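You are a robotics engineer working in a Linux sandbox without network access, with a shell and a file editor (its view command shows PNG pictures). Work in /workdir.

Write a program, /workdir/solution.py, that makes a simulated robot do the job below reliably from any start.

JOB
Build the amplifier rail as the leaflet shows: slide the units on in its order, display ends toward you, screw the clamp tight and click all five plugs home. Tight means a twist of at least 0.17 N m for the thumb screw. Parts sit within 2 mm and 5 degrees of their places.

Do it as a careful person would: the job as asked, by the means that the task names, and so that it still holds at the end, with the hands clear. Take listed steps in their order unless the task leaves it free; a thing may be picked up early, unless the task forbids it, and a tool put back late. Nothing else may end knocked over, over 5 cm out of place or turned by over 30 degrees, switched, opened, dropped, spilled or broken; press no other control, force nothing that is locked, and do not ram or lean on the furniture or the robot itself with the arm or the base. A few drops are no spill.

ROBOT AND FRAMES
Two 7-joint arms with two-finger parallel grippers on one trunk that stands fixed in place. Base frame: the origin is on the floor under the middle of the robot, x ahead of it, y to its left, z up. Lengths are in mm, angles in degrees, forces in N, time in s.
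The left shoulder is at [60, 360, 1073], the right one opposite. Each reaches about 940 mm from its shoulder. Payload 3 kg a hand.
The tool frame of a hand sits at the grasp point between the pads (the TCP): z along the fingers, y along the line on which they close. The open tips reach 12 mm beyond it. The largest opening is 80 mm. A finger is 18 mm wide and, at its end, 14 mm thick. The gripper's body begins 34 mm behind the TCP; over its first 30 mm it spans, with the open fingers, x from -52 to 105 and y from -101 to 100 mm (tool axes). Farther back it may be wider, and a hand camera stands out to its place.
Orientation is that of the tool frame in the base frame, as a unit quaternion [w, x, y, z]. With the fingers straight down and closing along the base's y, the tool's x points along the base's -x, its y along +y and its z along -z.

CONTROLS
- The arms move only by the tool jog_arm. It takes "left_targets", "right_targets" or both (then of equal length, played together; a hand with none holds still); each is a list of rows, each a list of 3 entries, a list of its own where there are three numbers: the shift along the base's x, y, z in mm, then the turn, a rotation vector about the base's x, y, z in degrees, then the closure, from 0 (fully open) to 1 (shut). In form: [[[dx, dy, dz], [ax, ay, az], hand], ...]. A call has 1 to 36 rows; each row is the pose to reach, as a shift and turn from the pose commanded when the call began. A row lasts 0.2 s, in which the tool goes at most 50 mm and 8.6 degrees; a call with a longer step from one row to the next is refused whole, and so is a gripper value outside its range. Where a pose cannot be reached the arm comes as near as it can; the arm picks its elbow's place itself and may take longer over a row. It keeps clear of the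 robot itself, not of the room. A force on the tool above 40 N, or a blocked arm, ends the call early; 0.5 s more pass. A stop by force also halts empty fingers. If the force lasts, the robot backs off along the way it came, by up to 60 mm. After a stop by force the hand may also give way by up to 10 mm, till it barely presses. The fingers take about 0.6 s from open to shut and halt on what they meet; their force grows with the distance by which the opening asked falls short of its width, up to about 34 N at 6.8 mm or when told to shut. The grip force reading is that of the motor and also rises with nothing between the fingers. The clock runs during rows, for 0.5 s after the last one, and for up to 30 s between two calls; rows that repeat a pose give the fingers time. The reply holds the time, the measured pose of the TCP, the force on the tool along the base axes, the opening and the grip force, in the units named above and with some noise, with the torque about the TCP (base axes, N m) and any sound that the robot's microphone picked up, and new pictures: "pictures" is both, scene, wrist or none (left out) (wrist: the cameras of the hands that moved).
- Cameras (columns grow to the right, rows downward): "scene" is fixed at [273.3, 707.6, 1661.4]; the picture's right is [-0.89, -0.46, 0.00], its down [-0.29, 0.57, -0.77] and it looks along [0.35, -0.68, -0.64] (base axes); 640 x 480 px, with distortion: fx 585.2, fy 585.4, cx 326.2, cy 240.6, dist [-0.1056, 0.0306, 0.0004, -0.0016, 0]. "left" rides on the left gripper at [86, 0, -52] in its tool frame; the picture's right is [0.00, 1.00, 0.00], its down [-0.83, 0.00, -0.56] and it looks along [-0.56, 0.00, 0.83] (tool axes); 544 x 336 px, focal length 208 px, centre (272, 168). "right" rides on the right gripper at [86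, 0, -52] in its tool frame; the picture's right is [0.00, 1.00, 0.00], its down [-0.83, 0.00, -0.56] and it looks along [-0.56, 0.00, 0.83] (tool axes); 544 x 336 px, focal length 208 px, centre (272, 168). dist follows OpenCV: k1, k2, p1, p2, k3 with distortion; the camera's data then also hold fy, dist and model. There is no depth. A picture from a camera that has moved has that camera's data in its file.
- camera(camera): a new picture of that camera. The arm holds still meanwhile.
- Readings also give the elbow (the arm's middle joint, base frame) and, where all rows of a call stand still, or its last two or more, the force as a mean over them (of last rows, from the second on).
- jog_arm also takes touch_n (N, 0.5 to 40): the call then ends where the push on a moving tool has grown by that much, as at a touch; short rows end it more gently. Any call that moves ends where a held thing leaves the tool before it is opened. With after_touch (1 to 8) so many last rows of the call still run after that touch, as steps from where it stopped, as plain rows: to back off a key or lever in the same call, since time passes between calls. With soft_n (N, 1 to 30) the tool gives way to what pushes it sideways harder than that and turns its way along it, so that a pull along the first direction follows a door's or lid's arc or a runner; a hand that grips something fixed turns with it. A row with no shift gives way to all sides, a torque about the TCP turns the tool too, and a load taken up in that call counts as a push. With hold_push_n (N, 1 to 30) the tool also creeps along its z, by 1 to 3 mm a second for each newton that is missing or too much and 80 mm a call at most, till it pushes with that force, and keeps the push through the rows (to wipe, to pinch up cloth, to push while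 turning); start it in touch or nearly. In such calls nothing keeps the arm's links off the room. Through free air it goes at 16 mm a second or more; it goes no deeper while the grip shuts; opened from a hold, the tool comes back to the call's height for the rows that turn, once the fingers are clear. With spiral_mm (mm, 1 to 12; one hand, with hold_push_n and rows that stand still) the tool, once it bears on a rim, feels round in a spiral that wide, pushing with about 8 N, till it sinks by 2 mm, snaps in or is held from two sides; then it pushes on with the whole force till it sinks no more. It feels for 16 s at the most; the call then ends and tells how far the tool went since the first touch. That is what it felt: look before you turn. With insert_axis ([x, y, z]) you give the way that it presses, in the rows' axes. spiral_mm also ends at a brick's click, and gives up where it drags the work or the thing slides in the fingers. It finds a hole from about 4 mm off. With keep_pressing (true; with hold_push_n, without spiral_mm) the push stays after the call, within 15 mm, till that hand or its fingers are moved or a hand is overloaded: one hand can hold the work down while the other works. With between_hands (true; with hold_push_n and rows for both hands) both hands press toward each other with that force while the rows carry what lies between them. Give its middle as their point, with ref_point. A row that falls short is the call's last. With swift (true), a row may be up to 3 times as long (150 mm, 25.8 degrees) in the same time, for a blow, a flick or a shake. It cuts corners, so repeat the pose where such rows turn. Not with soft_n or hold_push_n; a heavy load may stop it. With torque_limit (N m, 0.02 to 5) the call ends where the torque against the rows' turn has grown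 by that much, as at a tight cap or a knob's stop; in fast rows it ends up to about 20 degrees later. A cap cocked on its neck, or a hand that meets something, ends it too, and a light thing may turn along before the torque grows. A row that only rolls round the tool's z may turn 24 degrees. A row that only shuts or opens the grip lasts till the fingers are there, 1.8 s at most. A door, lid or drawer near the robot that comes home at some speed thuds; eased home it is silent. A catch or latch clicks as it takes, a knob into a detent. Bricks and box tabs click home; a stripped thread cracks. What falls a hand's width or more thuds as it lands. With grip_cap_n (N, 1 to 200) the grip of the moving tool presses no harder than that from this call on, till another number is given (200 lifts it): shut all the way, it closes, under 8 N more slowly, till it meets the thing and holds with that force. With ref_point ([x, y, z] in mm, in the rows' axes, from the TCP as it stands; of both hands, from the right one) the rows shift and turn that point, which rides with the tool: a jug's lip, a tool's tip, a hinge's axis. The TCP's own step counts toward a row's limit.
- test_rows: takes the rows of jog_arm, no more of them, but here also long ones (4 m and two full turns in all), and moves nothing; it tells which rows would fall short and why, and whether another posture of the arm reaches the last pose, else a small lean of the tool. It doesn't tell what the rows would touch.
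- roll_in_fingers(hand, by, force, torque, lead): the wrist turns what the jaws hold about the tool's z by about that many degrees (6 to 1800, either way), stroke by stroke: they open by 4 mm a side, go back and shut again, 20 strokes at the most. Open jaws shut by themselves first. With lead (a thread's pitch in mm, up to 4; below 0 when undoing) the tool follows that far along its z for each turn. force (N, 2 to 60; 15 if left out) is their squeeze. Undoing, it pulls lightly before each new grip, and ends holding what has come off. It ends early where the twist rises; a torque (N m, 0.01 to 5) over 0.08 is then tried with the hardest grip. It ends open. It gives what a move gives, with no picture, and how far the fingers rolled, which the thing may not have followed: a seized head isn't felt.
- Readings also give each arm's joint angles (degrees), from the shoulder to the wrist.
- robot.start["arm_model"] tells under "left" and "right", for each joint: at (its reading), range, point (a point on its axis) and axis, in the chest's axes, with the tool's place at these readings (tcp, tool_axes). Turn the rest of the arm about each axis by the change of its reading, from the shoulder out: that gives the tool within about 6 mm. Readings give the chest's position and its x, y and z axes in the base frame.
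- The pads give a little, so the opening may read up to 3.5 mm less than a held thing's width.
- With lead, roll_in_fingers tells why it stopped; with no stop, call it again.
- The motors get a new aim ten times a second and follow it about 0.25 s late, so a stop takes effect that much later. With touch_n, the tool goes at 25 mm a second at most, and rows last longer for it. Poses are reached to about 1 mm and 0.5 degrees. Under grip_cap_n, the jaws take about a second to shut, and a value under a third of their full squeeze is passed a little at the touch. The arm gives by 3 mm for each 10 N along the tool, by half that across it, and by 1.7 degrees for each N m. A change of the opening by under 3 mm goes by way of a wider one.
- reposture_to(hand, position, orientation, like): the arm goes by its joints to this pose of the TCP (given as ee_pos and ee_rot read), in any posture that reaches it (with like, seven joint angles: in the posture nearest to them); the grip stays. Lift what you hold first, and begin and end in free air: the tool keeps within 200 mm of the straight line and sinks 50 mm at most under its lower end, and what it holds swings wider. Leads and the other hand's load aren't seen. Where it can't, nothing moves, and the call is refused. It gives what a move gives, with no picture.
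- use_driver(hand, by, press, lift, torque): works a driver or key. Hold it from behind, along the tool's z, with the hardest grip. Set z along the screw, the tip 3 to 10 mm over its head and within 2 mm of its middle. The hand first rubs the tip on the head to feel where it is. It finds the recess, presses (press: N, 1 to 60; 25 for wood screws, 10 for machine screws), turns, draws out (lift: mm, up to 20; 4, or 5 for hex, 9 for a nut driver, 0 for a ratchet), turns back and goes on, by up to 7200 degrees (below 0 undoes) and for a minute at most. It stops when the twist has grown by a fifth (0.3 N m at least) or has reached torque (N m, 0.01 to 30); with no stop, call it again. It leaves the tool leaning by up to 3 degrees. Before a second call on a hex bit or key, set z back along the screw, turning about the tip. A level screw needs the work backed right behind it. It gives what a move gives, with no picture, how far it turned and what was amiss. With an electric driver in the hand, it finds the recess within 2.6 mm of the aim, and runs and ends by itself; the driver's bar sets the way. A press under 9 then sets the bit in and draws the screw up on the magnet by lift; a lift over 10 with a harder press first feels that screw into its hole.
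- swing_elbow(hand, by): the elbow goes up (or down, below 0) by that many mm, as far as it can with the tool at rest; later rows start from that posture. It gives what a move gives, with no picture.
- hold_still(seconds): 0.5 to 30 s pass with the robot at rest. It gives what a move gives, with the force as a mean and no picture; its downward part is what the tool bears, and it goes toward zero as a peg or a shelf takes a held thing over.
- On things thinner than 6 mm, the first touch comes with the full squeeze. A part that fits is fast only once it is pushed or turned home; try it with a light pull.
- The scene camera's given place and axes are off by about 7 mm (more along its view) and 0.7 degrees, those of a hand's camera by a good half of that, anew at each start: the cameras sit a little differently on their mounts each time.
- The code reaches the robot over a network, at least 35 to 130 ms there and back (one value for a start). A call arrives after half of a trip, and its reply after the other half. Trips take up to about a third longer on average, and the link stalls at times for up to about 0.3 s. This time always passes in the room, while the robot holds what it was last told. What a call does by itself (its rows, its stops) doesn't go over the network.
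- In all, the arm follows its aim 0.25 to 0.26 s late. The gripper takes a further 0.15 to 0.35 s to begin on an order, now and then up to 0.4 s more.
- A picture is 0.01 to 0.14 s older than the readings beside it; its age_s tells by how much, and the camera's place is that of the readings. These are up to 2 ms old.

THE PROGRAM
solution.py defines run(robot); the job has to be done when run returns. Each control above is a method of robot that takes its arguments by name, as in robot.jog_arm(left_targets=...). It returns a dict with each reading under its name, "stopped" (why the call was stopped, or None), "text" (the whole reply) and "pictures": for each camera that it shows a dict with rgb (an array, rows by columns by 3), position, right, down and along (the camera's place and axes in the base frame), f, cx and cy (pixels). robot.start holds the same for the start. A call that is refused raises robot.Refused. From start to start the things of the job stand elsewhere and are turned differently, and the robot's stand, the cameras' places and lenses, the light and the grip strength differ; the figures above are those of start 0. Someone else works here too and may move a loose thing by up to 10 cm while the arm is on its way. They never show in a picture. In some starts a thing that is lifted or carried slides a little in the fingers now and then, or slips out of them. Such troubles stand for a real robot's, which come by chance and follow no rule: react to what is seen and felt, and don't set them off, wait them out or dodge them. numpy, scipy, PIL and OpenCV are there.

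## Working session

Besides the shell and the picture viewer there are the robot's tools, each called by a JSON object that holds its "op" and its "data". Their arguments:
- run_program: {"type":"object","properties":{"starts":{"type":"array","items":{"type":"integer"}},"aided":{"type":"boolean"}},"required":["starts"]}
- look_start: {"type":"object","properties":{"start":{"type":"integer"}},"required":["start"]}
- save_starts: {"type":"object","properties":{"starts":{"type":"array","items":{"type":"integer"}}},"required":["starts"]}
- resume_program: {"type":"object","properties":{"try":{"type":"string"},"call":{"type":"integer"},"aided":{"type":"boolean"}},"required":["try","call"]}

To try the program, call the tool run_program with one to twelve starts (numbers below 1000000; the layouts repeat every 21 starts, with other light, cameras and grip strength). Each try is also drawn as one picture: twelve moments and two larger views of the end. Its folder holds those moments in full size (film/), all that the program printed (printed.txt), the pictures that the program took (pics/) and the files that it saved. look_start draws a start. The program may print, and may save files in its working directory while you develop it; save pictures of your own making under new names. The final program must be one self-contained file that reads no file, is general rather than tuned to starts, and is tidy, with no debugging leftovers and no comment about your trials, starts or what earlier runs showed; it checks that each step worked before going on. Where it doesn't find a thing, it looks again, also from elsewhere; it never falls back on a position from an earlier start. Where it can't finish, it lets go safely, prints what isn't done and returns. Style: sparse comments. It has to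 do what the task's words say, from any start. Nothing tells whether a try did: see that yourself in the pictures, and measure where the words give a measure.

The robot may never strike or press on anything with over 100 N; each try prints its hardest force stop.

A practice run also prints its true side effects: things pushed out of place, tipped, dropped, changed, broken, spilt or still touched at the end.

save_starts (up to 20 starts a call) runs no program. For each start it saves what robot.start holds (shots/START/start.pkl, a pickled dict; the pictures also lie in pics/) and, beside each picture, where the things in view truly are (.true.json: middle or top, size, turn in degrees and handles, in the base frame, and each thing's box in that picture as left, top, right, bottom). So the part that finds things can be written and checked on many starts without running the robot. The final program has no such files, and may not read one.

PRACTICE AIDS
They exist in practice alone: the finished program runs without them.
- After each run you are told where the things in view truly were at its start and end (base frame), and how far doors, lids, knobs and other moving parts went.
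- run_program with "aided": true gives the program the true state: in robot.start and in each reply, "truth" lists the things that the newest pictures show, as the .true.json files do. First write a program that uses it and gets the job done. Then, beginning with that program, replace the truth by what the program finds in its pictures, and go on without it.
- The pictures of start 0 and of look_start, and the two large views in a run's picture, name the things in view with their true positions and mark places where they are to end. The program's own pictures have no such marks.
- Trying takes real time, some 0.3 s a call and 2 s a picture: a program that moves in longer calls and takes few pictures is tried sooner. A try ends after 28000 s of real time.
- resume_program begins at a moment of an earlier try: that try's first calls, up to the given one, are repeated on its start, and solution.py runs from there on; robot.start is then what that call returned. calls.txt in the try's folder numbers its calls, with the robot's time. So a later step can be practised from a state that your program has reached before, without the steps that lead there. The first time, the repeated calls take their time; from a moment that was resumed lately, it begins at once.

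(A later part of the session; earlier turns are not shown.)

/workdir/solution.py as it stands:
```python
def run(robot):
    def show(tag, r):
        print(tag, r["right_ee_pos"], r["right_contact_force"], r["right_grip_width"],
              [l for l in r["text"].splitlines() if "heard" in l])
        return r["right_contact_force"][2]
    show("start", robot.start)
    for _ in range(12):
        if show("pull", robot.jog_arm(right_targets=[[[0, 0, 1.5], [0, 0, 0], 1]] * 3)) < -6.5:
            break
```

```bash
cd /workdir; python - <<'E'
import glob,json,numpy as np
for d,a,b in (('runs/051_start7070',419,435),('runs/051_start7072',602,616)):
    pics=[int(f.split('/')[-1][:3]) for f in sorted(glob.glob(d+'/pics/*.json')) if '/000_' not in f]
    L=open(d+'/calls.txt').read().splitlines(); cams=[i for i,l in enumerate(L) if 'camera' in l]
    print(d,len(pics),len(cams)); print('\n'.join(L[cams[pics.index(a)]:cams[pics.index(b)]+1]))
E
grep -n "PLACES" -B3 -A8 src/b_shapes.py | sed -n 1,60p
```

```text
runs/051_start7070 78 78
374 854.5 s camera
375 855.9 s jog_arm
376 857.0 s jog_arm
377 858.0 s jog_arm
378 859.5 s jog_arm
379 860.5 s jog_arm
380 861.6 s jog_arm
381 862.7 s jog_arm
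382 863.7 s jog_arm
383 864.8 s jog_arm
384 868.1 s jog_arm
385 873.1 s jog_arm
386 874.2 s jog_arm
387 875.8 s jog_arm
388 877.9 s jog_arm
389 878.0 s camera
runs/051_start7072 91 91
551 1130.4 s camera
552 1131.8 s jog_arm
553 1132.8 s jog_arm
554 1133.8 s jog_arm
555 1135.3 s jog_arm
556 1136.3 s jog_arm
557 1137.3 s jog_arm
558 1138.3 s jog_arm
559 1139.4 s jog_arm
560 1141.5 s jog_arm
561 1146.5 s jog_arm
562 1147.5 s jog_arm
563 1148.9 s jog_arm
564 1150.9 s jog_arm
565 1151.0 s camera
```

{"op": "resume_program", "data": {"try": "051_start7070", "call": 385}}

```text
start 7070: the program ran to its end; ended at 884 s after 9 calls; force stops 0; side effects: ar plug1 is still touched; picture: runs/054_start7070/film.png
truly, at the start (base frame, mm): gateway unit middle [632.0, -238.0, 758.0], turned 128.0 degrees; rail amplifier middle [800.0, -362.0, 759.0], turned 110.0 degrees; rail amplifier middle [702.0, -80.0, 759.0], turned -148.0 degrees; rail amplifier middle [655.0, -461.0, 759.0], turned 137.0 degrees; rail amplifier middle [672.0, -376.0, 759.0], turned -87.0 degrees; end unit middle [776.0, -478.0, 758.0], turned 142.0 degrees; end clamp middle [766.0, -294.0, 750.0], turned 25.0 degrees; terminal plug middle [748.0, 187.0, 746.0], turned 26.0 degrees; amplifier plug middle [735.0, 10.0, 752.0], turned -128.0 degrees; amplifier plug middle [643.0, -23.0, 752.0], turned -54.0 degrees; amplifier plug middle [602.0, 185.0, 752.0], turned -68.0 degrees; amplifier plug middle [835.0, -232.0, 752.0], turned -62.0 degrees; thumb screw middle [741.0, -174.0, 754.0], turned -151.0 degrees; plug board middle [661.0, 118.0, 753.0], turned -82.0 degrees; door middle [-1.0, -566.0, 999.0], turned to 0.0 degrees (shut 0.0, open 100.0)
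truly, at the end (base frame, mm): gateway unit middle [775.0, -50.0, 773.0], turned -90.0 degrees; rail amplifier middle [775.0, -68.0, 774.0], turned -90.0 degrees; rail amplifier middle [775.0, -80.0, 774.0], turned -90.0 degrees; rail amplifier middle [774.0, -92.0, 774.0], turned -90.0 degrees; rail amplifier middle [775.0, -104.0, 774.0], turned -90.0 degrees; end unit middle [775.0, -116.0, 773.0], turned -90.0 degrees; end clamp middle [775.0, -131.0, 765.0], turned -90.0 degrees; terminal plug middle [748.0, 187.0, 746.0], turned 26.0 degrees; amplifier plug middle [799.0, -104.0, 795.0], turned -90.0 degrees; amplifier plug middle [797.0, -92.0, 797.0], turned 90.0 degrees; amplifier plug middle [602.0, 185.0, 752.0], turned -68.0 degrees; amplifier plug middle [745.0, -428.0, 752.0], turned -60.0 degrees; thumb screw middle [775.0, -131.0, 782.0], turned 103.0 degrees; amplifier rail leaflet middle [1000.0, -168.0, 873.0], turned -89.0 degrees; plug board middle [661.0, 118.0, 753.0], turned -82.0 degrees; blue work shorts middle [723.0, 665.0, 743.0]
truly, parts that move: door turns from 0 (shut) to 100 (open) degrees: 0 at the start, 0 to 0 on the way, 0 at the end
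start [799.0, -86.6, 805.1] [-3.0, -1.0, 15.6] 17.7 ['heard: snap']
pull [798.9, -86.6, 805.1] [-2.0, -1.8, 13.4] 17.7 []
pull [798.9, -86.6, 805.1] [-2.6, -0.2, 11.0] 17.7 []
pull [798.9, -86.6, 805.1] [-0.3, -1.0, 8.4] 17.7 []
pull [798.8, -86.6, 805.2] [0.1, 0.1, 6.2] 17.7 []
pull [798.5, -86.6, 805.3] [2.2, -0.8, 4.1] 17.6 []
pull [798.3, -86.7, 805.3] [-0.1, 0.0, 2.7] 17.6 []
pull [798.2, -86.7, 805.3] [0.2, -0.8, 1.0] 17.6 []
pull [797.6, -86.6, 806.2] [-0.9, -0.9, -3.4] 17.6 []
pull [797.5, -86.6, 806.3] [1.5, -1.8, -7.5] 17.6 []
```

{"op": "resume_program", "data": {"try": "051_start7072", "call": 561}}

```text
start 7072: the program ran to its end; ended at 1151 s after 4 calls; force stops 0; side effects: ar plug1 is still touched; picture: runs/055_start7072/film.png
truly, at the start (base frame, mm): gateway unit middle [776.0, -452.0, 758.0], turned -66.0 degrees; rail amplifier middle [651.0, -280.0, 759.0], turned 160.0 degrees; rail amplifier middle [574.0, -419.0, 759.0], turned -115.0 degrees; rail amplifier middle [625.0, -535.0, 759.0], turned 24.0 degrees; rail amplifier middle [592.0, -83.0, 759.0], turned -118.0 degrees; end unit middle [869.0, -512.0, 758.0], turned -165.0 degrees; end clamp middle [636.0, -203.0, 750.0], turned -89.0 degrees; terminal plug middle [649.0, 175.0, 752.0], turned 41.0 degrees; amplifier plug middle [635.0, -23.0, 752.0], turned -118.0 degrees; amplifier plug middle [840.0, 97.0, 752.0], turned -25.0 degrees; amplifier plug middle [588.0, -145.0, 752.0], turned 26.0 degrees; amplifier plug middle [864.0, 31.0, 745.0], turned 47.0 degrees; thumb screw middle [762.0, -341.0, 748.0], turned -52.0 degrees; plug board middle [751.0, 61.0, 753.0], turned -90.0 degrees; amplifier rail leaflet middle [965.0, -172.0, 873.0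], turned -93.0 degrees
truly, at the end (base frame, mm): gateway unit middle [725.0, -100.0, 773.0], turned -90.0 degrees; rail amplifier middle [725.0, -118.0, 774.0], turned -90.0 degrees; rail amplifier middle [725.0, -131.0, 774.0], turned -90.0 degrees; rail amplifier middle [725.0, -143.0, 774.0], turned -90.0 degrees; rail amplifier middle [725.0, -155.0, 774.0], turned -90.0 degrees; end unit middle [725.0, -167.0, 773.0], turned -90.0 degrees; end clamp middle [725.0, -182.0, 765.0], turned -90.0 degrees; terminal plug middle [649.0, 175.0, 752.0], turned 41.0 degrees; amplifier plug middle [748.0, -155.0, 795.0], turned -91.0 degrees; amplifier plug middle [749.0, -117.0, 798.0], turned 90.0 degrees; amplifier plug middle [748.0, -143.0, 795.0], turned 91.0 degrees; amplifier plug middle [748.0, -131.0, 795.0], turned -89.0 degrees; thumb screw middle [725.0, -181.0, 782.0], turned 106.0 degrees; plug board middle [751.0, 61.0, 753.0], turned -90.0 degrees; amplifier rail leaflet middle [965.0, -172.0, 873.0], turned -93.0 degrees; blue work shorts middle [673.0, 615.0, 743.0]
start [748.9, -110.4, 804.8] [-0.9, -0.4, 2.2] 17.3 ['heard: snap']
pull [748.6, -110.4, 805.2] [-2.1, -0.4, -1.1] 17.3 []
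pull [748.7, -110.4, 805.2] [-1.8, -0.9, -4.3] 17.3 []
pull [748.7, -110.6, 805.3] [-3.7, 1.0, -5.8] 17.3 []
pull [748.8, -110.5, 806.9] [-2.7, -0.6, -8.0] 17.3 []
```

```bash
cd /workdir; cp dev/solution_final_4334cfbc.py solution.py; md5sum solution.py runs/050_start7056/solution.py runs/051_start8072/solution.py; python -m py_compile solution.py && wc -l solution.py; awk 'length>120' solution.py | wc -l; echo "--- io/debug"; grep -nE "open\(|pickle|imwrite|imread|np\.(load|save)|truth|print\(|sleep" solution.py; echo "--- comments"; grep -nE "#" solution.py | grep -v -- "------"; echo "--- incidents"; for k in "left the tool" "slid in the fingers" "not where it was" "touch" "cannot be gripped" "Not done\|Gave up"; do echo "$k: $(grep -l "$k" runs/05[01]_*/printed.txt | wc -l) tries, $(cat runs/05[01]_*/printed.txt | grep -c "$k") times"; done; cat runs/05[01]_*/printed.txt | sed -E 's/row [0-9]+/row N/' | sort | uniq -c | sort -rn
```

```text
4334cfbc32849b7ec7e63cf00aaee73c  solution.py
4334cfbc32849b7ec7e63cf00aaee73c  runs/050_start7056/solution.py
4334cfbc32849b7ec7e63cf00aaee73c  runs/051_start8072/solution.py
2059 solution.py
0
--- io/debug
2022:                print("Trying again:", error)
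2057:        print("Gave up:", trouble)
2059:    print("Not done: " + ", ".join(map(str, job.todo)) if job.todo else "The rail is built.")
--- comments
281:# The bench, the walls around it and the room that the assembly takes, in the rail's frame.
442:# Brightness, red tint and green tint against the bare table (logarithms), and their spreads.
725:    if name == "gateway":  # in bright light the rail's plate looks just as grey
1172:# Where the hands look from (x, y, yaw): for the rail in the base frame, then for the parts in the rail's frame.
1205:    # moving
1327:    # looking
1380:    # finding
1470:TOPPLING = turn(Y, 135)  # a screw that stood on its head falls over from here
1490:    # planning
1612:    # taking and setting down
1842:    # units and clamp
1881:    # screw and plugs
1984:    # the whole
--- incidents
left the tool: 8 tries, 14 times
slid in the fingers: 3 tries, 3 times
not where it was: 7 tries, 10 times
touch: 0 tries, 0 times
cannot be gripped: 1 tries, 1 times
Not done\|Gave up: 0 tries, 0 times
     24 The rail is built.
     12 Trying again: stopped in row N (right hand): the held thing left the tool
      9 Trying again: the white plug may lie the other way round
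      5 Trying again: the screw is not where it was
      4 Trying again: the white plug is not where it was
      3 Trying again: the gateway may lie the other way round
      2 Trying again: the end unit has slid in the fingers
      2 Trying again: stopped in row N (left hand): the held thing left the tool
      1 Trying again: the white plug cannot be gripped where it lies
      1 Trying again: the green plug may lie the other way round
      1 Trying again: the gateway has slid in the fingers
      1 Trying again: the end unit may lie the other way round
      1 Trying again: the end unit is not where it was
```

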